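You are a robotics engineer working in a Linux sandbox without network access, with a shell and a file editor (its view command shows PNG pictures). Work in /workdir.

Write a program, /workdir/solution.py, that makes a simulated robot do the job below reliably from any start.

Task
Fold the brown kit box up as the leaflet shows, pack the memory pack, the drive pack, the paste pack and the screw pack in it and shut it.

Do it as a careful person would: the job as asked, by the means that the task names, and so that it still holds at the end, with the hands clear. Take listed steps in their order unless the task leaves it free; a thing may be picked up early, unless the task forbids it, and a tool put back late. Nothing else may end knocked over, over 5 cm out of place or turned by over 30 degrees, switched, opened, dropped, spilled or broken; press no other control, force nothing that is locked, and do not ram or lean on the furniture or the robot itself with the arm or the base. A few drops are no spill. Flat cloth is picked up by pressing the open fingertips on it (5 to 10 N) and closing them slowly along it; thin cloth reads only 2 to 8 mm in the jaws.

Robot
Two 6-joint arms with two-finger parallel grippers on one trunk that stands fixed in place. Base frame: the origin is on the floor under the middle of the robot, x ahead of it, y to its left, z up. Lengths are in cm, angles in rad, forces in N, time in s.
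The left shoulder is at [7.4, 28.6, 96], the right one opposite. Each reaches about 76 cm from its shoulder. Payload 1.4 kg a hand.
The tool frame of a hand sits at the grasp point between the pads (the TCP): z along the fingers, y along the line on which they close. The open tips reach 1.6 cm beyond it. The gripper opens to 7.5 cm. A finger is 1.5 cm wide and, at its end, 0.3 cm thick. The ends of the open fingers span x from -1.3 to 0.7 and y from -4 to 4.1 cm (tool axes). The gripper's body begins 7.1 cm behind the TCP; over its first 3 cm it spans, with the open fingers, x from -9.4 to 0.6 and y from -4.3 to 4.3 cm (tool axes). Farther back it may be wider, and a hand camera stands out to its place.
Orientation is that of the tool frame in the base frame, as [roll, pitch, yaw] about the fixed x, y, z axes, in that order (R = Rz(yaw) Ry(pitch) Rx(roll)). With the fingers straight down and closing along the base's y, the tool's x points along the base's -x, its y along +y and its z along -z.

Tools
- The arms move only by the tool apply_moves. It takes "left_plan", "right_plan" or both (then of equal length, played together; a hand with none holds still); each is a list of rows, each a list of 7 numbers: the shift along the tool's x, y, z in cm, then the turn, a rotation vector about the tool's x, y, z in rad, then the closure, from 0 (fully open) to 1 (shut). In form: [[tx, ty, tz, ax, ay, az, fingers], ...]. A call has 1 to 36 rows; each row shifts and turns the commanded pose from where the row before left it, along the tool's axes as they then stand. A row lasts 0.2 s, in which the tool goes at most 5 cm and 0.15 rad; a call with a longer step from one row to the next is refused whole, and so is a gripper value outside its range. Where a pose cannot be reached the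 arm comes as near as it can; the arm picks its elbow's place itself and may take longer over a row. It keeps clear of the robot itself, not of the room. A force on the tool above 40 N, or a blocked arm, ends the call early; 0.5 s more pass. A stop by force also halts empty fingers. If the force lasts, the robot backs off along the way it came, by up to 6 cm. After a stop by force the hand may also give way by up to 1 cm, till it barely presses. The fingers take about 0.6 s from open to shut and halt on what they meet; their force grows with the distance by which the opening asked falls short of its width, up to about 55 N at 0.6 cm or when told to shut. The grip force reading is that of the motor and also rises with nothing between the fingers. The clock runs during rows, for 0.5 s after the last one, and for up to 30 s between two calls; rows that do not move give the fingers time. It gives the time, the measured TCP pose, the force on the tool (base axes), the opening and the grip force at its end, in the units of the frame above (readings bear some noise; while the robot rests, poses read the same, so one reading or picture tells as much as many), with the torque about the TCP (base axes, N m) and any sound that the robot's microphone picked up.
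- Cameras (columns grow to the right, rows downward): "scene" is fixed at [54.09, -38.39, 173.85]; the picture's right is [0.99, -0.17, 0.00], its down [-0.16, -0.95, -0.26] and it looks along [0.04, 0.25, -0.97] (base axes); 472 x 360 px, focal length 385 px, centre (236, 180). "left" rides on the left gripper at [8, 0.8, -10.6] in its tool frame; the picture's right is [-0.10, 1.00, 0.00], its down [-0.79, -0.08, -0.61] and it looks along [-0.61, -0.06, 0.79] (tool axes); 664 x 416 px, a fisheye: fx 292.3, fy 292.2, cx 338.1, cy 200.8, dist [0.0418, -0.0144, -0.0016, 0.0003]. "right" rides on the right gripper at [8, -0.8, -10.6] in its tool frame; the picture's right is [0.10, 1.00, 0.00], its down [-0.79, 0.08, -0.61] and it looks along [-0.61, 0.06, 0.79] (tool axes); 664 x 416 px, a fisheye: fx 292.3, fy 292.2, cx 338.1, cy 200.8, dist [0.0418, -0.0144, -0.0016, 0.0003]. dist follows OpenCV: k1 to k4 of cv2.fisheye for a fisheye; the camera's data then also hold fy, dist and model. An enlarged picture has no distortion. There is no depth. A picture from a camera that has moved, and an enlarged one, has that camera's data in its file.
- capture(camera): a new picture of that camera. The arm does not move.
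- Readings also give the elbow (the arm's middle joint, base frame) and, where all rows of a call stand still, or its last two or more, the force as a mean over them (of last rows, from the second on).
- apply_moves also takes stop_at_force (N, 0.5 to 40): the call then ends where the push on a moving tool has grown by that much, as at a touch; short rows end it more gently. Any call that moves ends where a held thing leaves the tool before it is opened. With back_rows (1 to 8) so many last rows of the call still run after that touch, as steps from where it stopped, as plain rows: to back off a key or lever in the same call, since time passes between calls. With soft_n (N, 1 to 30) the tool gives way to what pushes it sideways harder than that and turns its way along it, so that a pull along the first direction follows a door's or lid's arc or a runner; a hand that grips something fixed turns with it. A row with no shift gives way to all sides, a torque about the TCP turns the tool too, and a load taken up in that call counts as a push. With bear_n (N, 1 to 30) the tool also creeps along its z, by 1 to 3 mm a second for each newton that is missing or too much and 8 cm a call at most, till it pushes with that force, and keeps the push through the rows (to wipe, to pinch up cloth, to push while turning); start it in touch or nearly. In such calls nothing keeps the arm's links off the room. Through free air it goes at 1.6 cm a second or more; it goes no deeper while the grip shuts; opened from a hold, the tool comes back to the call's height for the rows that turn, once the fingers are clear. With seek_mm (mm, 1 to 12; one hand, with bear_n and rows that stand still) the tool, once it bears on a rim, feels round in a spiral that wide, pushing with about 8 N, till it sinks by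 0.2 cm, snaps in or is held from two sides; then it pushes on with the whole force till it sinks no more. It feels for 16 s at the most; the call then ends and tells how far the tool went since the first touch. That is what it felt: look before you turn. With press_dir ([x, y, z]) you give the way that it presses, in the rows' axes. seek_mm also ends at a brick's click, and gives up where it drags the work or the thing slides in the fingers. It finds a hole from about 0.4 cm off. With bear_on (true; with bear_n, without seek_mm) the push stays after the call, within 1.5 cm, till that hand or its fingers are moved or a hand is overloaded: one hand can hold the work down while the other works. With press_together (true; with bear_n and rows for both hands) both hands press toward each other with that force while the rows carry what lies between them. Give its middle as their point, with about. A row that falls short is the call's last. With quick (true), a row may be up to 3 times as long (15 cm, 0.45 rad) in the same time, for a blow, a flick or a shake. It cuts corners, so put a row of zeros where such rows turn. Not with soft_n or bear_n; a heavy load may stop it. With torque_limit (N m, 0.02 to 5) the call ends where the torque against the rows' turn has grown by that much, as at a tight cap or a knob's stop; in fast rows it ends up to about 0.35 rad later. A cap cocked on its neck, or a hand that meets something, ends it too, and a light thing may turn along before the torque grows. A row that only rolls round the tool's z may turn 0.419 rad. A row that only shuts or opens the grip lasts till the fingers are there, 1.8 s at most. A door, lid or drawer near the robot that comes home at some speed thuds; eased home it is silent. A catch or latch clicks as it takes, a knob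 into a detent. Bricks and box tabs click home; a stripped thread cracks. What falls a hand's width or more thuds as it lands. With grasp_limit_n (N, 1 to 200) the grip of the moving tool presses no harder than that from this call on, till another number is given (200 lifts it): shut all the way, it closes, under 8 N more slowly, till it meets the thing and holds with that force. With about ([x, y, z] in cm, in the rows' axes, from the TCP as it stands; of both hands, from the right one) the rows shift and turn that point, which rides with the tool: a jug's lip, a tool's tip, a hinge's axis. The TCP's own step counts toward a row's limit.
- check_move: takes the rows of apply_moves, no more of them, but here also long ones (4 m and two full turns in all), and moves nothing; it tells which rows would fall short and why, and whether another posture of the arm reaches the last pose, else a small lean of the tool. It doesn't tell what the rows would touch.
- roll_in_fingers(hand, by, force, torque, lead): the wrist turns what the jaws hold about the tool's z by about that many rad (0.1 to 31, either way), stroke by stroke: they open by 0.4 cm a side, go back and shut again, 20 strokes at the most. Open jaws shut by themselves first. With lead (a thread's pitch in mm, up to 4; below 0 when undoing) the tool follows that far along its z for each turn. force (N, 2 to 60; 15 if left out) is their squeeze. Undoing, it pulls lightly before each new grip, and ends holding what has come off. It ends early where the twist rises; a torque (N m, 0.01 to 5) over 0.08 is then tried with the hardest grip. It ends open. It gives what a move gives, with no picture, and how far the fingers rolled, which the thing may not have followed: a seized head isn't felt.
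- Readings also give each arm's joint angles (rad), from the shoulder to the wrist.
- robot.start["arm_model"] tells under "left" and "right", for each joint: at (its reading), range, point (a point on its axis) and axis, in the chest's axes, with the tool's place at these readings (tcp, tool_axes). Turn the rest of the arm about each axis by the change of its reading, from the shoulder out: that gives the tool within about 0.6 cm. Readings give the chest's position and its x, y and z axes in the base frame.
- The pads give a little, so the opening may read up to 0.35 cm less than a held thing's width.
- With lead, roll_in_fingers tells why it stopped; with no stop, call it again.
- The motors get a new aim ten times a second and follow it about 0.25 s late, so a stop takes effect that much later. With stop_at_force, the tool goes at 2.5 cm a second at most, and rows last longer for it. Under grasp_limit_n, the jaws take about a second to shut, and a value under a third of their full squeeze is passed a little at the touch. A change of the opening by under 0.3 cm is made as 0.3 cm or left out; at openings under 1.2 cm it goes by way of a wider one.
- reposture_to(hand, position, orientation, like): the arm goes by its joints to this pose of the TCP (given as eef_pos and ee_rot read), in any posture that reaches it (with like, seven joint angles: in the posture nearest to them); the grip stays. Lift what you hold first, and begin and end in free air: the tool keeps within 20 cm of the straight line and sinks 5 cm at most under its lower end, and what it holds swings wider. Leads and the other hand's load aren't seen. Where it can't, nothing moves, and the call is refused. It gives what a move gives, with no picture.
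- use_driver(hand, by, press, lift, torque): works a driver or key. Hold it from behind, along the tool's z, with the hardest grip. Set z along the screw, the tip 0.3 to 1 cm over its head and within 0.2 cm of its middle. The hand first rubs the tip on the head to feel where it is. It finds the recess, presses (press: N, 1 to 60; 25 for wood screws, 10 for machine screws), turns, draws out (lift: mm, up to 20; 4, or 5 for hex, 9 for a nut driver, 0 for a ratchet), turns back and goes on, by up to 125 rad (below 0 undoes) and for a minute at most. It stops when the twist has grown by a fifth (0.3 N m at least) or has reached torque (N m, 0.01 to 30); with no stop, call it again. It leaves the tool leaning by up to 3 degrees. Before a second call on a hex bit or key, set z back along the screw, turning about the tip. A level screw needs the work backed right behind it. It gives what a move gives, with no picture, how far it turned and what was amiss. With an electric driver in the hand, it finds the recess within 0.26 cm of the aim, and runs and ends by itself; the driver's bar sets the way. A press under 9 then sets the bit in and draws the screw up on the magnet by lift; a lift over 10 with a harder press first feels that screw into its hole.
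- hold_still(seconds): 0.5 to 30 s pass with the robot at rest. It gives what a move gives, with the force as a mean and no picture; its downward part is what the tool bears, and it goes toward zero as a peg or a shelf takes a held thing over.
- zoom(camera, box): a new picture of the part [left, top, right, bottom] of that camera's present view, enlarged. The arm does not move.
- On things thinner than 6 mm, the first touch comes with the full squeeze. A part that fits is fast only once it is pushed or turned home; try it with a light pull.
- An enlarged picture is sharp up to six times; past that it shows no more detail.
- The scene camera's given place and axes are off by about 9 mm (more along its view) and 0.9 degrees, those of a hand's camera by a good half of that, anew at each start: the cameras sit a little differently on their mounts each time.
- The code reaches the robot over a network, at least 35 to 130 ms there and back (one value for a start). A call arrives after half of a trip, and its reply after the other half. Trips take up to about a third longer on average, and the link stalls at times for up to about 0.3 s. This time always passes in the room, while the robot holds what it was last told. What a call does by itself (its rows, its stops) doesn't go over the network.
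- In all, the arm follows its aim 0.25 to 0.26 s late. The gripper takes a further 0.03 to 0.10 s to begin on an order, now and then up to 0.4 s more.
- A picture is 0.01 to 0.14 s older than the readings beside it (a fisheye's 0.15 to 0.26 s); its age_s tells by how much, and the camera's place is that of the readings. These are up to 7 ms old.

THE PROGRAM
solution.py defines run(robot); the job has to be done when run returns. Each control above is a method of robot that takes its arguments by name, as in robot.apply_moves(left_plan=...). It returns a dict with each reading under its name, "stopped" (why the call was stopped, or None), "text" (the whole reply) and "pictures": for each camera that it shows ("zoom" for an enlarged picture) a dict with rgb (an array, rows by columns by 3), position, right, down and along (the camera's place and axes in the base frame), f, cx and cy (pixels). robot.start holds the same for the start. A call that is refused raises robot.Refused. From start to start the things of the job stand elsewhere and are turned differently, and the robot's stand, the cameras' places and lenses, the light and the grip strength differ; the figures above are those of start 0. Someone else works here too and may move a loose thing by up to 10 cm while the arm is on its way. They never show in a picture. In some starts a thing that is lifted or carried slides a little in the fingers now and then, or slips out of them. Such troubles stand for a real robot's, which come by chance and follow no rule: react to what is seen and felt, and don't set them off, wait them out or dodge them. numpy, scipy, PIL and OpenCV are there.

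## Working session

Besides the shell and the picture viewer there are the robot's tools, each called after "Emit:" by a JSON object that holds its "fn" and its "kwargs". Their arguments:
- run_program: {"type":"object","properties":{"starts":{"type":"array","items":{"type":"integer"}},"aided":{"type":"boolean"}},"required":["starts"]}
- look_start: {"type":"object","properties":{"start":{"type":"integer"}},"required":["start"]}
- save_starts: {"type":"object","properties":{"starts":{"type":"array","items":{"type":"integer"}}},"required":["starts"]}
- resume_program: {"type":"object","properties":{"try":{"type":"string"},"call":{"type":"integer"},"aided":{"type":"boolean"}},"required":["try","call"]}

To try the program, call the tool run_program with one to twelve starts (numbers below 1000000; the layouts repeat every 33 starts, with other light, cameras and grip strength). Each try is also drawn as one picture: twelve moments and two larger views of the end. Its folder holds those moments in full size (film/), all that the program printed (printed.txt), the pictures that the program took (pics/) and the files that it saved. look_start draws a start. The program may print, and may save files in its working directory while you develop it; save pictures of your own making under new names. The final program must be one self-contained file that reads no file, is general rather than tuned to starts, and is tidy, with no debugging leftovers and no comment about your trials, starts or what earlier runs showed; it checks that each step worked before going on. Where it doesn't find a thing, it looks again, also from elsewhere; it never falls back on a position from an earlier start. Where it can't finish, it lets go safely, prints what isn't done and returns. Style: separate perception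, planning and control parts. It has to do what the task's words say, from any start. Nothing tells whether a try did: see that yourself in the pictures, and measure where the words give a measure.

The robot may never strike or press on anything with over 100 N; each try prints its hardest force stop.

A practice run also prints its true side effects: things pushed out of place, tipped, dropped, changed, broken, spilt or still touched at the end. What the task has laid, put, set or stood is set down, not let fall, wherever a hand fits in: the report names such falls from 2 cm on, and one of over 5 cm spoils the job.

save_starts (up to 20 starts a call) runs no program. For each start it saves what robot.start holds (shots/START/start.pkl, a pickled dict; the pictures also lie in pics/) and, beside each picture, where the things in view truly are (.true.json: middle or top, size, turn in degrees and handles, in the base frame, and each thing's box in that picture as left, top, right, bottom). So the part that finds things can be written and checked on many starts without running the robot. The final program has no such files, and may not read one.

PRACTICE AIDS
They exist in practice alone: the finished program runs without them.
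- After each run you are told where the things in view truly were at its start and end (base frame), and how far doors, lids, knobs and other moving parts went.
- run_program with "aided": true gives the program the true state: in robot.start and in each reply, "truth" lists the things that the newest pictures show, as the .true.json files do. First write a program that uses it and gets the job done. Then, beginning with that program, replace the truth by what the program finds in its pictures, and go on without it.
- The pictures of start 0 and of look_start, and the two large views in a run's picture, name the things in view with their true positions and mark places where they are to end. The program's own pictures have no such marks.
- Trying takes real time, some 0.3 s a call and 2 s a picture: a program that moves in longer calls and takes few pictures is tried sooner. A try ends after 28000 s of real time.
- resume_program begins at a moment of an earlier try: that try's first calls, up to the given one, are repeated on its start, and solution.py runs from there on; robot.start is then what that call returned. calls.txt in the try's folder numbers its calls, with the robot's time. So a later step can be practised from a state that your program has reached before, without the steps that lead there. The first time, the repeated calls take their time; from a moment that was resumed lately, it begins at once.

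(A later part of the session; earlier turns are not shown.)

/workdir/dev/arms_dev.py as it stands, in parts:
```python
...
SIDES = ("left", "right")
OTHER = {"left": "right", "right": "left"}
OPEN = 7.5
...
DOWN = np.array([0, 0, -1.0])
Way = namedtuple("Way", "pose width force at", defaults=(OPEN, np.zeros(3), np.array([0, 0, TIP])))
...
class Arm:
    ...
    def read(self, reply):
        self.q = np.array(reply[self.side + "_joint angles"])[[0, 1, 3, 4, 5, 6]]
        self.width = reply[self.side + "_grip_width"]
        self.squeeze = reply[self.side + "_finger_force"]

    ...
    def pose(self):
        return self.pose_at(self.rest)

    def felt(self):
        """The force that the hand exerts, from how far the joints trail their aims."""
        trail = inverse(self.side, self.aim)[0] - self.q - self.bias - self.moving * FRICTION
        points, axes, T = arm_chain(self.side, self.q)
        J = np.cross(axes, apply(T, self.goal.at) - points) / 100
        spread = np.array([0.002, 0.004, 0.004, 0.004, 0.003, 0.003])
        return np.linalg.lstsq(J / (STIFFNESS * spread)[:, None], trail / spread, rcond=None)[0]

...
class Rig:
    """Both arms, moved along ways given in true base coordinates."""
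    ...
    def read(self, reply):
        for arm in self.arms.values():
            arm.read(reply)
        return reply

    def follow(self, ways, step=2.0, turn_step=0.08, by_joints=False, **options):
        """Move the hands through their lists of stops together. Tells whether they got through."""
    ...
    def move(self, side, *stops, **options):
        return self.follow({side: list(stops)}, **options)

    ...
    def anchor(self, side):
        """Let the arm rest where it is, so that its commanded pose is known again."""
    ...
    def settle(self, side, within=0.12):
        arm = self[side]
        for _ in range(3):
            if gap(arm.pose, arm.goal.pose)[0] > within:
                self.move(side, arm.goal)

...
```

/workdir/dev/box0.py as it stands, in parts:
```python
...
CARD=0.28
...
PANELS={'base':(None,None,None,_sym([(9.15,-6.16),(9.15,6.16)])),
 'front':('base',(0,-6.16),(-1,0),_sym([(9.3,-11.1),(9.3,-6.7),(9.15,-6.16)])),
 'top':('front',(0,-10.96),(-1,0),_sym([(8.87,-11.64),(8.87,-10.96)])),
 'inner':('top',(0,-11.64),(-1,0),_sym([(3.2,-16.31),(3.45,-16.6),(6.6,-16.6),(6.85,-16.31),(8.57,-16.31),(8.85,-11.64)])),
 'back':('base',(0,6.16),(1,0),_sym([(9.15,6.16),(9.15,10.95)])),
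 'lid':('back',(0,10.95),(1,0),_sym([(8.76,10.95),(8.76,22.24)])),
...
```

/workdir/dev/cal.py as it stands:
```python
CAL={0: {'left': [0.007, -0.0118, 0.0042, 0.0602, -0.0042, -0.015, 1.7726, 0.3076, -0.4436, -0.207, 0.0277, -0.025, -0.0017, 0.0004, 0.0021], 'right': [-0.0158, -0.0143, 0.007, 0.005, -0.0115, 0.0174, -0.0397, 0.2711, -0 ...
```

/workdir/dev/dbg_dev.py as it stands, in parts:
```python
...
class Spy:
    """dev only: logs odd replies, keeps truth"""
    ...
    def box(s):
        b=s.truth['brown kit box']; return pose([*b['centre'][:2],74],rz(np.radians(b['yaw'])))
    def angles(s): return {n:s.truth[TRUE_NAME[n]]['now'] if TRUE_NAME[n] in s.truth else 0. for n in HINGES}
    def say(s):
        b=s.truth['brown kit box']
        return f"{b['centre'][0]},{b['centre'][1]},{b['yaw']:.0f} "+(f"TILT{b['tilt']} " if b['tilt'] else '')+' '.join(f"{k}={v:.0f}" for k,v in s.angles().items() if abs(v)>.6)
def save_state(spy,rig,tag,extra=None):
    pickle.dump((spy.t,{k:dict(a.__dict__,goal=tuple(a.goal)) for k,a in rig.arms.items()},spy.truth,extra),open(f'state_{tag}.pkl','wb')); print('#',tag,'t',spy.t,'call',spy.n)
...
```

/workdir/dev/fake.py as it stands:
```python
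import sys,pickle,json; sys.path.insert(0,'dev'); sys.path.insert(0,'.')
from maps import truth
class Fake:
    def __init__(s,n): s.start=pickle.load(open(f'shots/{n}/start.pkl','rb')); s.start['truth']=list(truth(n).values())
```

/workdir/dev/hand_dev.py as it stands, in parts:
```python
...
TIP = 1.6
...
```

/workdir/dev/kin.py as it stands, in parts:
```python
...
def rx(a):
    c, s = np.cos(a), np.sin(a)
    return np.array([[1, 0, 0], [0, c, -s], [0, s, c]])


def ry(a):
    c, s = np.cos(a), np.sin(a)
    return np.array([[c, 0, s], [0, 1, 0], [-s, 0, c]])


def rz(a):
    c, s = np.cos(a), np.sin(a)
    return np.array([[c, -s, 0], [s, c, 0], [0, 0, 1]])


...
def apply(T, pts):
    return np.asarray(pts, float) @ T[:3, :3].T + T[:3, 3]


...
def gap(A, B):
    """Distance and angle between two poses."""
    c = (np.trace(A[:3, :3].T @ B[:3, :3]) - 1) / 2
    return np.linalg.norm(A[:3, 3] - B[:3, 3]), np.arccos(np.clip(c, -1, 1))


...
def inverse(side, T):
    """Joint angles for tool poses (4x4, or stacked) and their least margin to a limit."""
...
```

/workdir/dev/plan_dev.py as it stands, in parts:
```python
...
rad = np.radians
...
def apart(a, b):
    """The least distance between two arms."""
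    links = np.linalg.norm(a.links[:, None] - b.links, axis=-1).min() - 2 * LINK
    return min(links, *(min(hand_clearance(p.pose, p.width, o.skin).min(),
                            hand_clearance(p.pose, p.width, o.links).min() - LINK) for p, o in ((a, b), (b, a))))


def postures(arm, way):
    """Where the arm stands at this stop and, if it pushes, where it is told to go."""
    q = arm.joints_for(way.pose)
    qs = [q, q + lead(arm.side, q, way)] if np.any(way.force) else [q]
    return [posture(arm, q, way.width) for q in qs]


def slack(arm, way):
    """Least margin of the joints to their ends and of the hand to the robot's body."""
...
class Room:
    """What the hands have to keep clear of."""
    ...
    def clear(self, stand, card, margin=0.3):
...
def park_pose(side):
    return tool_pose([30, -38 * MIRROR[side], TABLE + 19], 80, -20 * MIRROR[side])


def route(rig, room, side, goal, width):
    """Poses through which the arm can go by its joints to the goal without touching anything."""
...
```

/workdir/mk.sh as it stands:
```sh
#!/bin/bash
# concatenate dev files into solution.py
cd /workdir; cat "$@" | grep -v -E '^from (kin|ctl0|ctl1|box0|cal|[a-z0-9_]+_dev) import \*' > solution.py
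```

```bash
cd /workdir
cat > dev/fold_dev.py <<'EOF'
from plan_dev import *
import itertools
# ---------------------------------------------------------------- planning: strokes
CREASE={'sideL':((-9.15,0),(-1,0),4.78),'sideR':((9.15,0),(1,0),4.78),'wingL':((-8.76,18),(-1,0),3.89),'wingR':((8.76,18),(1,0),3.89),'flap':((0,22.24),(0,1),3.9),'inner':((0,-11.3),(0,-1),5.0)}
ALONG={'sideL':(0,-2,2,-4,4),'sideR':(0,-2,2,-4,4),'wingL':(0,),'wingR':(0,),'flap':(0,-3,3,-5.5,5.5),'inner':(0,-1.5,1.5)}
Stroke=namedtuple('Stroke','side ways moving note')
def crease(n,along=0):
    p,o,L=CREASE[n]; o=np.array([*o,0.]); t=np.cross([0,0,1],o)
    return pose(np.array([*p,0])+along*t,np.stack([o,t,[0,0,1]],1)),L
def family(name):
    return [name]+[m for n in HINGES if PANELS[n][0]==name for m in family(n)]
def nip_ways(C,L,rest,face,tilt,top,press=12,goal=160):
    """One fingertip on the parent panel, the other behind the flap's edge; lean over and shut."""
    r=rad(rest); h=L*np.sin(r); d=min(OPEN-L*np.cos(r)-.6,L+.5)
    def way(lean,width,z=CARD,force=press,told=None):
        R=ry(-rad(lean))@rx(rad(tilt))@np.array([[0,face,0],[face,0,0],[0,0,-1.]])
        at=np.array([-0.4*np.sign(R[2,0])*min(1,abs(tilt)/10),-face*width/2,TIP])
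        return Way(C@pose(np.array([-d,0,z])-R@at,R),width if told is None else told,DOWN*force,at)
    first=-3.5 if rest<7 else 0
    land=[way(first,OPEN,h+1.3,0),way(first,OPEN,CARD+.4,0),way(first,OPEN,CARD,0),way(first,OPEN)]
    width=d+L*np.cos(r); work=[way(first,width,told=width-.5)]*2; lean=first; over=rest>40
    while lean<top:
        lean=min(top,lean+7.5); rise=(d*np.sin(rad(lean))+h)/L
        over=over or rise>.68
        width=max(width-.8,2) if over else d*np.cos(rad(lean))+L*np.sqrt(1-rise**2)
        work.append(way(lean,width,told=width-.6))
    if over or rest>18:
        while width>1.5:
            width=max(width-.8,1.5); work.append(way(lean,width,told=max(width-.6,1.3)))
        work+=[work[-1]]*2
        if d>L:
            work+=[way(12,2.0),way(6,2.0),way(6,2.0)]; lean=6; width=2
    leave=[way(lean,(width+OPEN)/2,force=press/2),way(lean*.75,OPEN,force=press/4),way(lean*.6,OPEN,CARD+.6,0),way(lean*.4,OPEN,L+1.2,0)]
    return land,work,leave
def ways_fit(rig,room,side,ways,card,margin=0.08):
    arm=rig[side]; least=9
    for w in ways:
        least=min(least,slack(arm,w))
        if least<margin: return None
    if all(room.clear(postures(arm,w)[0],card) for w in ways): return least
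def plan_nip(rig,room,name,box,sides=SIDES):
    rest=room.angles.get(name,0)+(room.angles.get('top',0) if name=='inner' else 0)
    card=room.card(skip=family('top' if name=='inner' else name),box=box); options=[]
    for side,along,face,tilt in itertools.product(sides,ALONG[name],(1,-1),(0,-8,8,-16,16,-24,24)):
        for top in ((48,41,34,26) if rest<18 else (34,26) if rest<40 else (30,22)):
            options.append((abs(along)+abs(tilt)*.7-top,side,along,face,tilt,top))
    for cost,side,along,face,tilt,top in sorted(options):
        C,L=crease(name,along); ways=nip_ways(box@C,L,rest,face,tilt,top)
        key=[ways[0][-1],max(ways[1],key=lambda w:-w.pose[2,2]*-1),ways[0][0],ways[1][-1],*ways[1][2::2],*ways[2]]
        if ways_fit(rig,room,side,key,card): return Stroke(side,ways,None,(side,along,face,tilt,top))
def hold_ways(box,spot,jaws,tilt,width,press):
    R=rz(rad(jaws))@ry(rad(tilt))@np.diag([-1,1,-1.])
    at=np.array([-0.4*np.sign(R[2,0])*min(1,abs(tilt)/10),0,TIP]); T=box@pose(np.array([*spot,CARD])-R@at,R)
    return [Way(pose([0,0,1.5])@T,width,at=at),Way(T,width,at=at),Way(T,width,DOWN*press,at)]
def plan_drag(rig,room,goal,spots=((0,2),(0,5),(0,-2),(0,9),(0,13))):
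    card=room.card(); best=None
    for side,spot,jaws,tilt in itertools.product(SIDES,spots,range(0,360,15),(0,-15,15,-28,28)):
        a,b=(hold_ways(B,spot,jaws,tilt,OPEN,7) for B in (room.box,goal))
        if min(inverse(side,w[1].pose)[1] for w in (a,b))<.1: continue
        score=min(.35,*(slack(rig[side],w[2]) for w in (a,b)))-abs(tilt)*.005-abs(spot[1]-3)*.01
        if (best is None or score>best[0]) and ways_fit(rig,room,side,a,card): best=(score,side,a,b,(spot,jaws,tilt))
    return best
EOF
cat > dev/act_dev.py <<'EOF'
from fold_dev import *
def travel(rig,room,side,way):
    arm=rig[side]; width=max(arm.width,way.width)
    stops=route(rig,room,side,way.pose,width)
    if stops is None: print('  NO ROUTE',side); return False
    return rig.move(side,*[Way(T,way.width,at=way.at) for T in stops],by_joints=True,step=4.5,turn_step=.13)
def park(rig,room,side):
    return gap(rig[side].pose,park_pose(side))[0]<3 or travel(rig,room,side,Way(park_pose(side),rig[side].goal.width))
def nip(rig,room,stroke,F=9):
    side=stroke.side; land,work,leave=stroke.ways
    if not (park(rig,room,OTHER[side]) and travel(rig,room,side,land[0])): return False
    rig.move(side,land[1],step=1.2); rig.settle(side)
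    ok=rig.move(side,*land[2:],step=.5) and rig.move(side,*work,step=4,turn_step=.135,grasp_limit_n=F)
    w=rig[side].width
    rig.move(side,*leave[:3],step=2,turn_step=.12,grasp_limit_n=200); rig.anchor(side)
    rig.move(side,leave[3])
    return w
def drag(rig,room,goal):
    _,side,a,b,note=plan_drag(rig,room,goal)
    park(rig,room,OTHER[side]); travel(rig,room,side,a[0]); rig.settle(side); rig.move(side,*a[1:],step=.5)
    way=b[1].pose[:3,3]-a[1].pose[:3,3]; pull=way/max(1,np.linalg.norm(way))*3
    rig.move(side,a[2]._replace(force=a[2].force+pull),b[2]._replace(force=b[2].force+pull),b[1],b[0],step=1.2,turn_step=.05)
    return side,note
EOF
cat > dev/e7.py <<'EOF'
def run(robot):
    spy=Spy(robot); rig=Rig(spy); room=Room(); c=CAL[9]
    for k in SIDES: rig[k].errors=np.array(c[k]); rig[k].goal=Way(rig[k].pose)
    def look(): room.box=spy.box(); room.angles=spy.angles()
    look()
    for k in SIDES: park(rig,room,k)
    spy.capture(camera='scene')
    for B,names in (((39,13,-40),('sideL','wingL')),((35,12,-30),('flap','sideR','wingR'))):
        for i in range(2):
            look(); print(drag(rig,room,pose([*B[:2],74],rz(rad(B[2])))),spy.say())
        for n in names:
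            for i in range(5):
                look()
                if room.angles[n]>(95 if n=='flap' else 78): break
                s=plan_nip(rig,room,n,room.box)
                if s is None: print(n,'no plan'); break
                w=nip(rig,room,s); print(n,s.note,w,'->',spy.say())
    save_state(spy,rig,'flaps')
EOF
cat > b.sh <<'EOF'
#!/bin/bash
cd /workdir; ./mk.sh dev/kin.py dev/box0.py dev/cal.py dev/hand_dev.py dev/arms_dev.py dev/dbg_dev.py dev/plan_dev.py dev/fold_dev.py dev/act_dev.py "$@"
EOF
chmod +x b.sh; ./b.sh dev/e7.py
cat > tmp/a.py <<'EOF'
import sys,time; sys.path.insert(0,'dev')
from fake import Fake
from fold_dev import *
rig=Rig(Fake(9)); room=Room()
for B in [(39,13,-40),(35,12,-30)]:
    room.box=pose([B[0],B[1],74],rz(rad(B[2]))); room.angles={}
    for n in ('sideL','sideR','wingL','wingR','flap'):
      for r in (0,30,60):
        room.angles[n]=r;t=time.time(); p=plan_nip(rig,room,n,room.box)
        print(B,n,r,p and p.note,round(time.time()-t,1)); room.angles[n]=85
t=time.time();print(route(rig,room,'left',park_pose('left'),7.5) is not None,route(rig,room,'right',park_pose('right'),7.5) is not None,time.time()-t)
t=time.time();print(plan_drag(rig,room,room.box)[-1],time.time()-t)
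EOF
python3 tmp/a.py
```

```text
(39, 13, -40) sideL 0 ('left', 0, -1, 0, 41) 0.0
(39, 13, -40) sideL 30 ('left', 0, -1, 0, 34) 0.0
(39, 13, -40) sideL 60 ('left', 0, -1, 0, 30) 0.0
(39, 13, -40) sideR 0 ('left', 0, -1, 0, 48) 0.0
(39, 13, -40) sideR 30 ('left', 0, -1, 0, 34) 0.0
(39, 13, -40) sideR 60 ('left', 0, -1, 0, 30) 0.0
(39, 13, -40) wingL 0 ('left', 0, 1, -8, 34) 0.0
(39, 13, -40) wingL 30 ('left', 0, 1, 0, 26) 0.0
(39, 13, -40) wingL 60 ('left', 0, 1, 0, 22) 0.0
(39, 13, -40) wingR 0 ('left', 0, -1, 16, 48) 0.0
(39, 13, -40) wingR 30 ('left', 0, -1, 8, 34) 0.0
(39, 13, -40) wingR 60 ('left', 0, -1, 8, 30) 0.0
(39, 13, -40) flap 0 ('left', 0, 1, 0, 48) 0.0
(39, 13, -40) flap 30 ('left', 0, 1, 0, 34) 0.0
(39, 13, -40) flap 60 ('left', 0, 1, 0, 30) 0.0
(35, 12, -30) sideL 0 ('left', -2, 1, 0, 41) 0.0
(35, 12, -30) sideL 30 ('left', 0, 1, 0, 34) 0.0
(35, 12, -30) sideL 60 ('left', 0, 1, 0, 30) 0.0
(35, 12, -30) sideR 0 ('left', 0, -1, 0, 48) 0.0
(35, 12, -30) sideR 30 ('left', 0, -1, 0, 34) 0.0
(35, 12, -30) sideR 60 ('left', 0, -1, 0, 30) 0.0
(35, 12, -30) wingL 0 ('left', 0, 1, -8, 41) 0.0
(35, 12, -30) wingL 30 ('left', 0, 1, 0, 34) 0.0
(35, 12, -30) wingL 60 ('left', 0, 1, 0, 30) 0.0
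(35, 12, -30) wingR 0 ('left', 0, -1, 0, 48) 0.0
(35, 12, -30) wingR 30 ('left', 0, -1, 0, 34) 0.0
(35, 12, -30) wingR 60 ('left', 0, -1, 0, 30) 0.0
(35, 12, -30) flap 0 ('left', 0, 1, 0, 48) 0.0
(35, 12, -30) flap 30 ('left', 0, 1, 0, 34) 0.0
(35, 12, -30) flap 60 ('left', 0, 1, 0, 30) 0.0
True True 0.028133392333984375
((0, 2), 0, 0) 0.5586709976196289
```

Emit:
{"fn": "run_program", "kwargs": {"starts": [9], "aided": true}}

```text
start 9: the program ran to its end; ended at 330 s after 246 calls; force stops 0; side effects: none; picture: runs/025_start9/film.png
truly, at the start (base frame, cm): brown kit box middle [45.8, 12.2, 74.1], turned -29.0 degrees; memory pack middle [63.8, -6.5, 75.2], turned -46.0 degrees; brown kit box inside top [45.9, 12.3, 74.3], turned -29.0 degrees; drive pack middle [68.8, -1.6, 75.2], turned -46.0 degrees; paste pack middle [58.7, -11.3, 75.3], turned -46.0 degrees; screw pack middle [53.8, -15.9, 75.3], turned -46.0 degrees; brown kit box left front ear middle [31.5, 10.2, 74.1], turned to -0.0 degrees (shut 90.0, open 0.0); brown kit box left side middle [35.8, 17.8, 74.1], turned to 0.0 degrees (shut 90.0, open 0.0); brown kit box front wall middle [41.7, 4.7, 74.1], turned to -0.0 degrees (shut 90.0, open 0.0); brown kit box wall top middle [40.3, 2.3, 74.1], turned to -0.0 degrees (shut 90.0, open 0.0); brown kit box inner wall middle [39.0, -0.1, 74.1], turned to -0.0 degrees (shut 90.0, open 0.0); brown kit box left back ear middle [39.9, 25.2, 74.1], turned to 0.0 degrees (shut 90.0, open 0.0); brown kit box back wall middle [50.0, 19.7, 74.1], turned to -0.0 degrees (shut 90.0, open 0.0); brown kit box right front ear middle [51.7, -1.1, 74.1], turned to -0.0 degrees (shut 90.0, open 0.0); brown kit box left lid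 wing middle [45.0, 32.0, 74.1], turned to 0.0 degrees (shut 90.0, open 0.0); brown kit box right side middle [55.9, 6.5, 74.1], turned to 0.0 degrees (shut 90.0, open 0.0)
truly, at the end (base frame, cm): brown kit box middle [35.1, 13.0, 74.2], turned -34.0 degrees; memory pack middle [63.8, -6.5, 75.2], turned -46.0 degrees; brown kit box inside top [35.2, 13.1, 74.3], turned -34.0 degrees; drive pack middle [68.8, -1.6, 75.2], turned -46.0 degrees; paste pack middle [58.7, -11.3, 75.3], turned -46.0 degrees; screw pack middle [53.8, -15.9, 75.3], turned -46.0 degrees; brown kit box right lid wing middle [53.3, 21.1, 74.2], turned to 0.6 degrees (shut 90.0, open 0.0); brown kit box lid middle [44.4, 26.8, 74.1], turned to 0.0 degrees (shut 90.0, open 0.0); brown kit box right back ear middle [49.5, 13.6, 74.2], turned to 0.0 degrees (shut 90.0, open 0.0); brown kit box lid flap middle [48.7, 33.1, 74.3], turned to 3.2 degrees (shut 90.0, open 0.0); brown kit box back wall middle [39.9, 20.1, 74.2], turned to -0.0 degrees (shut 90.0, open 0.0); brown kit box right side middle [44.7, 6.5, 74.2], turned to 0.3 degrees (shut 90.0, open 0.0); brown kit box left lid wing middle [35.9, 32.8, 74.2], turned to 0.1 degrees (shut 90.0, open 0.0); brown kit box left back ear middle [30.3, 26.5, 74.2], turned to 0.0 degrees (shut 90.0, open 0.0); brown kit box right front ear middle [39.8, -0.7, 74.2], turned to 0.0 degrees (shut 90.0, open 0.0); brown kit box left side middle [25.5, 19.4, 74.2], turned to 0.1 degrees (shut 90.0, open 0.0)
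truly, parts that move: brown kit box left front ear turns from 90 (shut) to 0 (open) degrees: -0 at the start, -0 to -0 on the way, 0 at the end; brown kit box left side turns from 90 (shut) to 0 (open) degrees: 0 at the start, 0 to 0.5 on the way, 0.1 at the end; brown kit box front wall turns from 90 (shut) to 0 (open) degrees: -0 at the start, -0 to -0 on the way, 0 at the end; brown kit box wall top turns from 90 (shut) to 0 (open) degrees: -0 at the start, -0 to -0 on the way, 0 at the end; brown kit box inner wall turns from 90 (shut) to 0 (open) degrees: -0 at the start, -0 to -0 on the way, 0 at the end; brown kit box left back ear turns from 90 (shut) to 0 (open) degrees: 0 at the start, 0 to 0 on the way, 0 at the end; brown kit box back wall turns from 90 (shut) to 0 (open) degrees: -0 at the start, -0 to 0.1 on the way, -0 at the end; brown kit box right front ear turns from 90 (shut) to 0 (open) degrees: -0 at the start, -0 to -0 on the way, 0 at the end
('left', ((0, 2), 0, 0)) 41.3,12.6,-34 
('left', ((0, 2), 0, 0)) 39.6,12.8,-36 
sideL ('left', 0, -1, 0, 41) 5.5 -> 39.5,12.9,-36 
sideL ('left', 0, -1, 0, 41) 5.48 -> 39.4,13.0,-36 
sideL ('left', 0, -1, 0, 41) 5.48 -> 39.2,13.0,-36 
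sideL ('left', 0, -1, 0, 41) 5.68 -> 39.1,13.1,-36 
sideL ('left', 0, 1, 0, 41) 5.48 -> 38.9,13.3,-36 
wingL ('left', 0, 1, -8, 34) 5.44 -> 38.8,13.4,-36 
wingL ('left', 0, 1, -8, 34) 5.52 -> 38.7,13.5,-36 
wingL ('left', 0, 1, -8, 34) 5.34 -> 38.6,13.6,-36 wingL=1
wingL ('left', 0, 1, -8, 34) 5.52 -> 38.6,13.6,-36 
wingL ('left', 0, 1, -8, 34) 5.34 -> 38.5,13.7,-36 
('left', ((0, 2), 0, 0)) 36.1,12.6,-35 
('left', ((0, 2), 0, 0)) 35.4,12.2,-34 
flap ('left', 0, 1, 0, 48) 4.62 -> 35.5,12.3,-33 
flap ('left', 0, 1, 0, 48) 4.6 -> 35.6,12.4,-33 
flap ('left', 0, 1, 0, 48) 4.44 -> 35.6,12.4,-33 
flap ('left', 0, 1, 0, 48) 4.46 -> 35.5,12.2,-33 
flap ('left', 0, 1, 0, 48) 4.8 -> 35.6,12.3,-33 flap=3
sideR ('left', 0, -1, 0, 48) 5.48 -> 35.4,12.5,-33 flap=3
sideR ('left', 0, -1, 0, 48) 5.4 -> 35.2,12.7,-33 flap=3
sideR ('left', 0, -1, 0, 48) 5.46 -> 35.2,12.7,-34 flap=3
sideR ('left', 0, -1, 0, 48) 5.5 -> 35.1,12.7,-34 flap=3
sideR ('left', 0, -1, 0, 48) 5.48 -> 34.9,12.8,-34 flap=3
wingR ('left', 0, -1, 0, 48) 4.6 -> 34.9,12.9,-34 flap=3 wingR=1
wingR ('left', 0, -1, 0, 48) 4.4 -> 35.0,12.9,-34 flap=3 wingR=1
wingR ('left', 0, -1, 0, 48) 4.76 -> 35.1,12.9,-34 flap=3 wingR=1
wingR ('left', 0, -1, 0, 48) 4.72 -> 35.1,12.9,-34 flap=3
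wingR ('left', 0, -1, 0, 48) 4.44 -> 35.1,13.0,-34 flap=3
# flaps t 329.5 call 246
```

```bash
cd /workdir; python3 - <<'EOF'
s=open('dev/fold_dev.py').read()
s=s.replace("work=[way(first,width,told=width-.5)]*2","work=[way(first,width,told=1.3)]")
s=s.replace("work.append(way(lean,width,told=width-.6))","work.append(way(lean,width,told=1.3))").replace("told=max(width-.6,1.3)","told=1.3")
s=s.replace("way(12,2.0),way(6,2.0),way(6,2.0)","way(12,1.8,told=1.3),way(6,1.8,told=1.3),way(6,1.8,told=1.3)")
open('dev/fold_dev.py','w').write(s)
s=open('dev/act_dev.py').read()
a=s.index("    ok=rig.move(side,*land[2:]"); b=s.index("    rig.move(side,*leave[:3]")
s=s[:a]+'''    arm=rig[side]; rig.move(side,*land[2:],step=.5); w=[]
    for i in range(3):
        rig.move(side,work[0],work[0],grasp_limit_n=F); w.append((arm.width,arm.squeeze))
        if arm.squeeze>.6*F and arm.width<7.3 or arm.width<6: break
    rig.move(side,*work[1:],step=4,turn_step=.135); w.append((arm.width,arm.squeeze))
'''+s[b:]
open('dev/act_dev.py','w').write(s)
EOF
cat > dev/e7.py <<'EOF'
def run(robot):
    spy=Spy(robot); rig=Rig(spy); room=Room(); c=CAL[9]
    for k in SIDES: rig[k].errors=np.array(c[k]); rig[k].goal=Way(rig[k].pose)
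    def look(): room.box=spy.box(); room.angles=spy.angles()
    look()
    for k in SIDES: park(rig,room,k)
    spy.capture(camera='scene')
    for i in range(2):
        look(); drag(rig,room,pose([38,13,74],rz(rad(-36))))
    for n,F in (('sideL',9),('wingL',6),('flap',9),('sideR',6),('wingR',8)):
            for i in range(4):
                look()
                if room.angles[n]>(95 if n=='flap' else 78): break
                s=plan_nip(rig,room,n,room.box)
                if s is None: print(n,'no plan'); break
                w=nip(rig,room,s,F); print(n,F,s.note[1:],w,'->',spy.angles()[n],spy.say()[:14])
    save_state(spy,rig,'flaps')
EOF
./b.sh dev/e7.py
```

```text
(no output)
```

Emit:
{"fn": "run_program", "kwargs": {"starts": [9], "aided": true}}

```text
start 9: the program ran to its end; ended at 312 s after 227 calls; force stops 0; side effects: none; picture: runs/026_start9/film.png
truly, at the start (base frame, cm): brown kit box middle [45.8, 12.2, 74.1], turned -29.0 degrees; memory pack middle [63.8, -6.5, 75.2], turned -46.0 degrees; brown kit box inside top [45.9, 12.3, 74.3], turned -29.0 degrees; drive pack middle [68.8, -1.6, 75.2], turned -46.0 degrees; paste pack middle [58.7, -11.3, 75.3], turned -46.0 degrees; screw pack middle [53.8, -15.9, 75.3], turned -46.0 degrees; brown kit box left front ear middle [31.5, 10.2, 74.1], turned to -0.0 degrees (shut 90.0, open 0.0); brown kit box left side middle [35.8, 17.8, 74.1], turned to 0.0 degrees (shut 90.0, open 0.0); brown kit box front wall middle [41.7, 4.7, 74.1], turned to -0.0 degrees (shut 90.0, open 0.0); brown kit box wall top middle [40.3, 2.3, 74.1], turned to -0.0 degrees (shut 90.0, open 0.0); brown kit box inner wall middle [39.0, -0.1, 74.1], turned to -0.0 degrees (shut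 90.0, open 0.0); brown kit box left back ear middle [39.9, 25.2, 74.1], turned to 0.0 degrees (shut 90.0, open 0.0); brown kit box back wall middle [50.0, 19.7, 74.1], turned to -0.0 degrees (shut 90.0, open 0.0); brown kit box right front ear middle [51.7, -1.1, 74.1], turned to -0.0 degrees (shut 90.0, open 0.0); brown kit box left lid wing middle [45.0, 32.0, 74.1], turned to 0.0 degrees (shut 90.0, open 0.0); brown kit box right side middle [55.9, 6.5, 74.1], turned to 0.0 degrees (shut 90.0, open 0.0)
truly, at the end (base frame, cm): brown kit box middle [40.2, 12.9, 74.2], turned -30.0 degrees; memory pack middle [63.8, -6.5, 75.2], turned -46.0 degrees; brown kit box inside top [40.3, 13.1, 74.3], turned -30.0 degrees; drive pack middle [68.8, -1.6, 75.2], turned -46.0 degrees; paste pack middle [58.7, -11.3, 75.3], turned -46.0 degrees; screw pack middle [53.8, -15.9, 75.3], turned -46.0 degrees; brown kit box right lid wing middle [57.8, 22.3, 74.4], turned to 7.5 degrees (shut 90.0, open 0.0); brown kit box lid middle [48.6, 27.3, 74.1], turned to 0.0 degrees (shut 90.0, open 0.0); brown kit box right back ear middle [54.5, 14.5, 74.5], turned to 0.0 degrees (shut 90.0, open 0.0); brown kit box lid flap middle [52.4, 33.9, 74.2], turned to 0.5 degrees (shut 90.0, open 0.0); brown kit box back wall middle [44.5, 20.3, 74.2], turned to -0.0 degrees (shut 90.0, open 0.0); brown kit box right side middle [50.2, 7.1, 74.5], turned to 7.2 degrees (shut 90.0, open 0.0); brown kit box left lid wing middle [39.7, 32.8, 74.4], turned to 9.7 degrees (shut 90.0, open 0.0); brown kit box left back ear middle [34.9, 25.9, 75.5], turned to 0.0 degrees (shut 90.0, open 0.0); brown kit box right front ear middle [45.8, -0.4, 74.5], turned to 0.0 degrees (shut 90.0, open 0.0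); brown kit box left side middle [30.6, 18.5, 75.5], turned to 33.7 degrees (shut 90.0, open 0.0)
truly, parts that move: brown kit box left front ear turns from 90 (shut) to 0 (open) degrees: -0 at the start, -0 to -0 on the way, 0 at the end; brown kit box left side turns from 90 (shut) to 0 (open) degrees: 0 at the start, 0 to 61.9 on the way, 33.7 at the end; brown kit box front wall turns from 90 (shut) to 0 (open) degrees: -0 at the start, -0 to 0.1 on the way, 0 at the end; brown kit box wall top turns from 90 (shut) to 0 (open) degrees: -0 at the start, -0 to -0 on the way, -0 at the end; brown kit box inner wall turns from 90 (shut) to 0 (open) degrees: -0 at the start, -0 to -0 on the way, -0 at the end; brown kit box left back ear turns from 90 (shut) to 0 (open) degrees: 0 at the start, 0 to 0 on the way, 0 at the end; brown kit box back wall turns from 90 (shut) to 0 (open) degrees: -0 at the start, -0.1 to -0 on the way, -0 at the end; brown kit box right front ear turns from 90 (shut) to 0 (open) degrees: -0 at the start, -0 to 0.1 on the way, 0 at the end
sideL 9 (0, 1, 0, 41) [(6.32, 0.1), (6.2, 8.5), (4.16, 0.0)] -> 4.2 38.9,13.0,-34 
sideL 9 (0, 1, 0, 41) [(6.24, 2.0), (6.18, 11.6), (2.3, 0.1)] -> 11.8 39.1,13.0,-34 
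sideL 9 (0, -1, 0, 41) [(6.52, 8.8), (4.88, 0.9)] -> 27.4 40.4,12.3,-33 
sideL 9 (0, -1, 0, 34) [(6.48, 5.7), (4.12, 12.0)] -> 34.2 41.8,11.5,-32 
wingL 6 (0, 1, 0, 26) [(6.5, 12.4), (4.26, 0.1)] -> 4.5 41.8,11.6,-32 
wingL 6 (0, 1, 0, 26) [(6.4, 6.5), (4.08, 0.0)] -> 4.8 41.7,11.8,-31 
wingL 6 (0, 1, 0, 26) [(6.16, 8.4), (1.24, 0.0)] -> 6.3 41.5,12.1,-31 
wingL 6 (0, 1, 0, 26) [(6.56, 12.4), (3.0, 0.0)] -> 9.7 41.4,12.2,-30 
flap 9 (0, 1, 0, 48) [(6.72, 7.9), (3.36, 0.1)] -> 0.1 41.3,12.2,-30 
flap 9 (0, 1, 0, 48) [(6.88, 7.3), (2.12, 0.1)] -> 0.4 41.4,12.3,-30 
flap 9 (0, 1, 0, 48) [(6.8, 7.3), (3.06, 0.1)] -> 0.2 41.5,12.4,-30 
flap 9 (0, 1, 0, 48) [(6.48, 6.6), (3.84, 0.1)] -> 0.5 41.5,12.4,-30 
  !! 203.3 ['stopped in row 7 (left hand): the arm was blocked (hand on something outside); the commanded pose is now the measured one']
sideR 6 (0, -1, 0, 48) [(6.32, 5.7), (1.32, 0.1)] -> 0.0 41.3,12.4,-30 
sideR 6 (0, -1, 0, 48) [(6.36, 7.6), (3.96, 0.2)] -> 3.1 41.3,12.4,-30 
sideR 6 (0, -1, 0, 48) [(6.32, 5.3), (1.4, 0.1)] -> 4.0 41.1,12.6,-30 
  !! 245.1 ['stopped in row 7 (left hand): the arm was blocked (hand on something outside); the commanded pose is now the measured one']
sideR 6 (0, -1, 0, 48) [(6.38, 7.2), (2.16, 0.1)] -> 7.2 40.7,12.9,-31 
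  !! 264.0 ['stopped in row 7 (left hand): the arm was blocked (hand on something outside); the commanded pose is now the measured one']
wingR 8 (0, 1, 0, 48) [(6.4, 7.8), (1.36, 0.0)] -> 2.0 40.7,12.8,-31 
  !! 279.3 ['stopped in row 7 (left hand): the arm was blocked (hand on something outside); the commanded pose is now the measured one']
wingR 8 (0, 1, 0, 48) [(6.28, 1.3), (6.08, 6.3), (1.56, 0.1)] -> 3.8 40.5,12.9,-30 
  !! 294.1 ['stopped in row 7 (left hand): the arm was blocked (hand on something outside); the commanded pose is now the measured one']
wingR 8 (0, 1, 0, 48) [(6.36, 8.5), (1.6, 0.1)] -> 6.4 40.5,12.9,-30 
  !! 307.3 ['stopped in row 13 (left hand): the arm was blocked (hand on something outside); the commanded pose is now the measured one']
wingR 8 (0, 1, 0, 48) [(6.16, 7.3), (1.44, 0.0)] -> 7.5 40.2,12.9,-30 
# flaps t 311.8 call 227
```

```bash
cd /workdir; cat > dev/sweep_dev.py <<'EOF'
from act_dev import *
HOLD_SPOTS=[(u,v) for u in (-5,-2.5,0,2.5,5) for v in (-13.5,-8.5,-3.5,0,3.5,8.5,13,17)]
def sweep_ways(C,L,rest,mode,face,lean,tilt,F=5):
    G=np.array([[-1,0,0],[0,1,0],[0,0,-1.]]) if mode=='edge' else np.array([[0,face,0],[face,0,0],[0,0,-1.]])
    width={'edge':2.0 if tilt==0 else 0,'pad':OPEN,'back':0}[mode]
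    def way(x,z,fx=0,fz=0,lean=lean):
        R=ry(-rad(lean))@rx(rad(tilt))@G
        low=-0.4*np.sign(R[2,0])*min(1,abs(tilt)/10)
        at=np.array({'edge':[0.4,0,TIP],'pad':[low,face*width/2,TIP],'back':[low,-face*.25,TIP]}[mode])
        return Way(C@pose(np.array([x,0,z])-R@at,R),width,C[:3,:3]@[fx,0,fz],at)
    r=rad(rest); x0=L*np.cos(r); gap_=L*np.sin(r); z0=max(0,gap_-1.5); hold=gap_-z0; down=-4*(z0==0); F=F*np.interp(rest,[8,25],[1,.4])
    land=[way(x0+.6,gap_+1.5),way(x0+.5,z0+.4),way(x0+.5,z0),way(x0+.45,z0,0,down)]
    work=[way(x0+.1,z0,-F,down*.7),way(x0,z0,-F,down*.3)]
    for a in (5,12,20,30,40):
        if a>rest+3:
            f=F*np.interp(a,[15,40],[1,.5]); t=rad(a)
            work.append(way(L*np.cos(t),L*np.sin(t)-hold,-f*np.cos(t),-f*np.sin(t)*.5+.5))
    R=.66*L
    for a in (70,95,120,145,165):
        if a>rest+10:
            t=rad(a); work.append(way(R*np.cos(t),.14+R*np.sin(t)+.15*(a>100),-1*np.sin(t),1*min(0,np.cos(t))))
    work+=[way(-R,.5,0,-6)]*2
    return land,work,[way(-R,.9),way(-R+.6,2.6),way(.8,L+.8),way(1.2,L+2.5)]
def holder_for(rig,room,side,stands,box,F,P,card,spots,press=12):
    arm=rig[side]; options=[]
    for spot,jaws,tilt in itertools.product(spots,range(0,360,30),(0,-20,20,-38,38)):
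        w=hold_ways(box,spot,jaws,tilt,6.0,press)
        q,m=inverse(side,w[1].pose)
        if m>.1:
            d=apply(box,[*spot,0])-P
            options.append((abs(np.cross(d,F)[2])*.1+abs(tilt)*.02-6*min(m,.4),len(options),w,(spot,jaws,tilt)))
    for cost,_,w,note in sorted(options):
        w=w+[w[2]._replace(force=w[2].force-F*.6)]
        mine=postures(arm,w[3])
        for i,s in enumerate(stands):
            if min(apart(m,s) for m in mine)<1.8:
                stands.insert(0,stands.pop(i)); break
        else:
            if ways_fit(rig,room,side,w,card): return Stroke(side,w,None,(note,round(cost,1)))
def plan_sweep(rig,room,name,box,modes=('pad','edge','back'),tries=5):
    rest=room.angles.get(name,0); options=[]; card=room.card(skip=family(name),box=box)
    for side,along,mode in itertools.product(SIDES,ALONG[name],modes):
        for face,lean,tilt in itertools.product((1,) if mode=='edge' else (1,-1),{'pad':(-7,),'edge':(-8,0,8,15),'back':(-15,-8,0)}[mode],(0,-10,10,-20,20,-30,30)):
            options.append((abs(along)*.5+abs(tilt)*.15+max(0,lean+15*(mode=='back'))*.25+(mode=='edge')*(1+2*(tilt!=0)),side,along,mode,face,lean,tilt))
    for cost,side,along,mode,face,lean,tilt in sorted(options):
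        C,L=crease(name,along); ways=sweep_ways(box@C,L,rest,mode,face,lean,tilt); flat=sum(ways,[])
        if not ways_fit(rig,room,side,flat,card): continue
        stands=[p for w in flat[::2] for p in postures(rig[side],w)]; hard=ways[1][0]
        h=holder_for(rig,room,OTHER[side],stands,box,hard.force*[1,1,0],apply(hard.pose,hard.at),np.vstack([room.card({name:a},box=box) for a in (45,90,135)]),HOLD_SPOTS)
        if h: return Stroke(side,ways,None,(side,along,mode,face,lean,tilt)),h
        tries-=1
        if not tries: return None
def hold(rig,room,h):
    travel(rig,room,h.side,h.ways[0]); rig.settle(h.side); rig.move(h.side,*h.ways[1:3],step=.6)
def unhold(rig,h):
    rig.move(h.side,h.ways[1],h.ways[0],step=.8)
def sweep(rig,room,s,h,spy):
    side=s.side; land,work,leave=s.ways
    travel(rig,room,side,land[0]); hold(rig,room,h)
    rig.move(side,land[1],step=1.2); rig.settle(side); rig.move(side,*land[2:],step=.5); log=[rig[side].felt().round(0)]
    rig.follow({side:work[:-6],h.side:[h.ways[3]]*(len(work)-8)+[h.ways[2]]*2},step=.45); log.append(spy.say())
    rig.move(side,*work[-6:],step=.8); log+=[spy.say(),rig[side].felt().round(0)]
    rig.move(side,*leave,step=1.2); unhold(rig,h)
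    return log
def slide_ways(C,L,face,tilt,top,press=9):
    d=OPEN-L-.6
    def way(lean,width,x,z=CARD,force=press):
        R=ry(-rad(lean))@rx(rad(tilt))@np.array([[0,face,0],[face,0,0],[0,0,-1.]])
        at=np.array([-0.4*np.sign(R[2,0])*min(1,abs(tilt)/10),-face*width/2,TIP])
        return Way(C@pose(np.array([x,0,z])-R@at,R),width,DOWN*force,at)
    land=[way(-3.5,OPEN,-d,1.3,0),way(-3.5,OPEN,-d,CARD+.4,0),way(-3.5,OPEN,-d,CARD,0),way(-3.5,OPEN,-d)]
    work=[way(-3.5,OPEN-.35*i,min(0,-d+max(0,.35*i-.6))) for i in (1,2,3)]; x=-d+.45; lean=-3.5
    while lean<top:
        lean=min(top,lean+5); x+=(.3 if lean<25 else .2)
        width=(-x*np.cos(rad(lean))+np.sqrt(L*L-(x*np.sin(rad(lean)))**2)) if x<0 else L-x
        work.append(way(lean,width-.15,min(x,0)))
    return land,work,[way(lean,(width+OPEN)/2,-.5,force=3),way(lean*.75,OPEN,-1,CARD+.3,0),way(lean*.6,OPEN,-1.5,CARD+.8,0),way(lean*.4,OPEN,-1.5,L+1.2,0)]
def slide(rig,room,s,name):
    side,along,face,tilt,top=s.note; C,L=crease(name,along); land,work,leave=slide_ways(room.box@C,L,face,tilt,min(top,41))
    park(rig,room,OTHER[side]); travel(rig,room,side,land[0]); rig.move(side,land[1],step=1.2); rig.settle(side); rig.move(side,*land[2:],step=.5)
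    rig.move(side,*work,step=4,turn_step=.135); w=(rig[side].width,rig[side].squeeze,round(work[-1].width,2))
    rig.move(side,*leave[:3]); rig.anchor(side); rig.move(side,leave[3]); return w
EOF
cat > dev/e7.py <<'EOF'
def run(robot):
    spy=Spy(robot); rig=Rig(spy); room=Room(); c=CAL[9]
    for k in SIDES: rig[k].errors=np.array(c[k]); rig[k].goal=Way(rig[k].pose)
    def look(): room.box=spy.box(); room.angles=spy.angles()
    look()
    for k in SIDES: park(rig,room,k)
    spy.capture(camera='scene')
    for i in range(2):
        look(); drag(rig,room,pose([38,11,74],rz(rad(-36))))
    save_state(spy,rig,'placed')
    for n in ('wingL','sideR','wingR','flap','sideL'):
        look()
        if n in ('wingL','sideR'):
            s=plan_nip(rig,room,n,room.box); print(n,'slide',s.note,slide(rig,room,s,n),'->',spy.say())
        for i in range(2):
            look()
            if room.angles[n]>78: break
            p=plan_sweep(rig,room,n,room.box)
            if p is None: print(n,'no plan'); break
            print(n,p[0].note,p[1].note,*sweep(rig,room,*p,spy),'->',spy.angles()[n])
    save_state(spy,rig,'flaps')
EOF
./b.sh dev/sweep_dev.py dev/e7.py
cat > tmp/a.py <<'EOF'
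import sys,time; sys.path.insert(0,'dev')
from fake import Fake
from sweep_dev import *
rig=Rig(Fake(9)); room=Room()
for B in [(38,11,-35)]:
    room.box=pose([B[0],B[1],74],rz(rad(B[2]))); room.angles={}
    for n in ('wingL','sideR','wingR','flap','sideL'):
        t=time.time(); p=plan_sweep(rig,room,n,room.box)
        print(B,n,p and (p[0].note,p[1].note),round(time.time()-t,1)); room.angles[n]=85
EOF
python3 tmp/a.py
```

```text
(38, 11, -35) wingL (('left', 0, 'back', 1, -15, 0), (((2.5, 8.5), 60, -38), np.float64(3.1))) 0.3
(38, 11, -35) sideR (('left', 0, 'pad', -1, -7, 0), (((-5, -13.5), 90, 0), np.float64(4.3))) 1.1
(38, 11, -35) wingR (('left', 0, 'pad', 1, -7, 0), (((-5, 3.5), 60, -38), np.float64(5.6))) 0.3
(38, 11, -35) flap (('left', 0, 'pad', 1, -7, 0), (((0, -13.5), 0, 0), np.float64(-2.4))) 0.3
(38, 11, -35) sideL (('left', 0, 'pad', -1, -7, 0), (((5, -13.5), 120, -38), np.float64(5.1))) 1.3
```

Emit:
{"fn": "run_program", "kwargs": {"starts": [9], "aided": true}}

```text
start 9: the program ran to its end; ended at 303 s after 177 calls; force stops 0; side effects: none; picture: runs/027_start9/film.png
truly, at the start (base frame, cm): brown kit box middle [45.8, 12.2, 74.1], turned -29.0 degrees; memory pack middle [63.8, -6.5, 75.2], turned -46.0 degrees; brown kit box inside top [45.9, 12.3, 74.3], turned -29.0 degrees; drive pack middle [68.8, -1.6, 75.2], turned -46.0 degrees; paste pack middle [58.7, -11.3, 75.3], turned -46.0 degrees; screw pack middle [53.8, -15.9, 75.3], turned -46.0 degrees; brown kit box left front ear middle [31.5, 10.2, 74.1], turned to -0.0 degrees (shut 90.0, open 0.0); brown kit box left side middle [35.8, 17.8, 74.1], turned to 0.0 degrees (shut 90.0, open 0.0); brown kit box front wall middle [41.7, 4.7,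 74.1], turned to -0.0 degrees (shut 90.0, open 0.0); brown kit box wall top middle [40.3, 2.3, 74.1], turned to -0.0 degrees (shut 90.0, open 0.0); brown kit box inner wall middle [39.0, -0.1, 74.1], turned to -0.0 degrees (shut 90.0, open 0.0); brown kit box left back ear middle [39.9, 25.2, 74.1], turned to 0.0 degrees (shut 90.0, open 0.0); brown kit box back wall middle [50.0, 19.7, 74.1], turned to -0.0 degrees (shut 90.0, open 0.0); brown kit box right front ear middle [51.7, -1.1, 74.1], turned to -0.0 degrees (shut 90.0, open 0.0); brown kit box left lid wing middle [45.0, 32.0, 74.1], turned to 0.0 degrees (shut 90.0, open 0.0); brown kit box right side middle [55.9, 6.5, 74.1], turned to 0.0 degrees (shut 90.0, open 0.0)
truly, at the end (base frame, cm): brown kit box middle [42.1, 17.7, 74.2], turned -36.0 degrees; memory pack middle [63.8, -6.5, 75.2], turned -46.0 degrees; brown kit box inside top [42.2, 17.8, 74.3], turned -36.0 degrees; drive pack middle [68.8, -1.6, 75.2], turned -46.0 degrees; paste pack middle [58.7, -11.3, 75.3], turned -46.0 degrees; screw pack middle [53.8, -15.9, 75.3], turned -46.0 degrees; brown kit box right side middle [51.5, 11.0, 74.2], turned to 0.4 degrees (shut 90.0, open 0.0); brown kit box left side middle [32.7, 24.4, 74.2], turned to 0.4 degrees (shut 90.0, open 0.0); brown kit box front wall middle [37.1, 10.7, 74.2], turned to 0.8 degrees (shut 90.0, open 0.0); brown kit box back wall middle [47.1, 24.7, 74.2], turned to 0.0 degrees (shut 90.0, open 0.0); brown kit box right front ear middle [46.4, 3.9, 74.2], turned to 1.2 degrees (shut 90.0, open 0.0); brown kit box right back ear middle [56.4, 17.9, 74.2], turned to 0.4 degrees (shut 90.0, open 0.0); brown kit box left back ear middle [37.7, 31.4, 74.2], turned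 to 0.5 degrees (shut 90.0, open 0.0); brown kit box wall top middle [35.5, 8.5, 74.2], turned to 1.0 degrees (shut 90.0, open 0.0); brown kit box left front ear middle [27.6, 17.3, 74.2], turned to 1.2 degrees (shut 90.0, open 0.0); brown kit box inner wall middle [33.9, 6.3, 74.3], turned to 0.8 degrees (shut 90.0, open 0.0)
truly, parts that move: brown kit box left front ear turns from 90 (shut) to 0 (open) degrees: -0 at the start, -0 to 3.3 on the way, 1.2 at the end; brown kit box left side turns from 90 (shut) to 0 (open) degrees: 0 at the start, 0 to 0.4 on the way, 0.4 at the end; brown kit box front wall turns from 90 (shut) to 0 (open) degrees: -0 at the start, -0.1 to 3.5 on the way, 0.8 at the end; brown kit box wall top turns from 90 (shut) to 0 (open) degrees: -0 at the start, -0.1 to 1 on the way, 1 at the end; brown kit box inner wall turns from 90 (shut) to 0 (open) degrees: -0 at the start, -0 to 0.8 on the way, 0.8 at the end; brown kit box left back ear turns from 90 (shut) to 0 (open) degrees: 0 at the start, 0 to 0.5 on the way, 0.5 at the end; brown kit box back wall turns from 90 (shut) to 0 (open) degrees: -0 at the start, -0.1 to 7.4 on the way, 0 at the end; brown kit box right front ear turns from 90 (shut) to 0 (open) degrees: -0 at the start, -0 to 3.3 on the way, 1.2 at the end
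  [ 0. -1. -5.] -> 0.5
  !! 157.7 ['right hand out of reach, approached as far as the arm can: row 3 (row 3: the arm would meet the other arm; short by 0.7 cm and 0.035 rad)']
  REFUSED reposture_to it found no way there; nothing moved
  !! 158.8 ['right hand out of reach, approached as far as the arm can: row 2 (row 2: the arm would meet the other arm; short by 0.6 cm and 0.035 rad)']
  REFUSED reposture_to it found no way there; nothing moved
  !! 162.7 ['left hand out of reach, approached as far as the arm can: row 1 (row 1: the arm would meet the other arm; short by 1.4 cm and 0.017 rad)']
wingR ('left', 0, 'pad', 1, -7, 0) (((-5, 3.5), 60, -38), np.float64(5.6)) [-0.  0. -1.] 41.5,17.1,-32 heelR=1 wingR=1 41.5,17.1,-32 heelR=1 wingR=1 [ 0. -0. -5.] -> 1.0
  !! 184.1 ['left hand out of reach, approached as far as the arm can: row 18 (row 18: the arm would meet the other arm; short by 0.1 cm and 0.052 rad)']
  !! 186.6 ['right hand out of reach, approached as far as the arm can: row 1 (row 1: the arm would meet the other arm; short by 1.7 cm and 0.017 rad)']
  REFUSED reposture_to it found no way there; nothing moved
  !! 193.0 ['the left forearm leant on something, up to 13 N']
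  !! 193.8 ['the left forearm leant on something, up to 15 N']
  !! 194.6 ['the left forearm leant on something, up to 15 N']
  !! 195.4 ['the left forearm leant on something, up to 16 N']
  !! 196.6 ['the left forearm leant on something, up to 21 N']
  !! 200.6 ['the left forearm leant on something, up to 17 N']
wingR ('left', 0, 'pad', -1, -7, 30) (((-5, 0), 60, -38), np.float64(7.8)) [ 1.  1. -8.] 42.5,18.7,-35  42.5,18.7,-35  [ 1. -0. -6.] -> 0.0
flap ('left', 0, 'pad', 1, -7, -10) (((0, -13.5), 0, 0), np.float64(-2.4)) [ 0. -0. -4.] 42.5,18.7,-35 back=4 lid=5 42.5,18.5,-35 lid=2 flap=8 [-5. -7. -1.] -> 1.0
flap ('left', 0, 'pad', 1, -7, -10) (((0, -13.5), 0, 0), np.float64(-2.4)) [ 0.  0. -4.] 42.4,18.3,-35 TILT1 back=4 lid=5 flap=1 earL=1 earR=1 42.4,18.2,-36 lid=2 flap=9 earL=1 earR=1 [-5. -7. -1.] -> 1.1
sideL ('left', 0, 'back', -1, -15, 0) (((5, 0), 90, -38), np.float64(-1.6)) [ 2.  0. -9.] 41.9,17.6,-36 front=1 top=1 inner=1 flap=1 earL=1 earR=1 41.9,17.6,-36 front=1 top=1 inner=1 flap=1 earL=1 earR=1 [ 2. -0. -9.] -> 0.0
sideL ('left', 0, 'back', -1, -15, 0) (((5, 0), 90, -38), np.float64(-1.6)) [ 2.  0. -9.] 42.1,17.7,-36 front=1 top=1 inner=1 flap=1 earL=1 earR=1 42.1,17.7,-36 front=1 top=1 inner=1 flap=1 earL=1 earR=1 [ 2. -0. -8.] -> 0.4
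# flaps t 302.8 call 174
```

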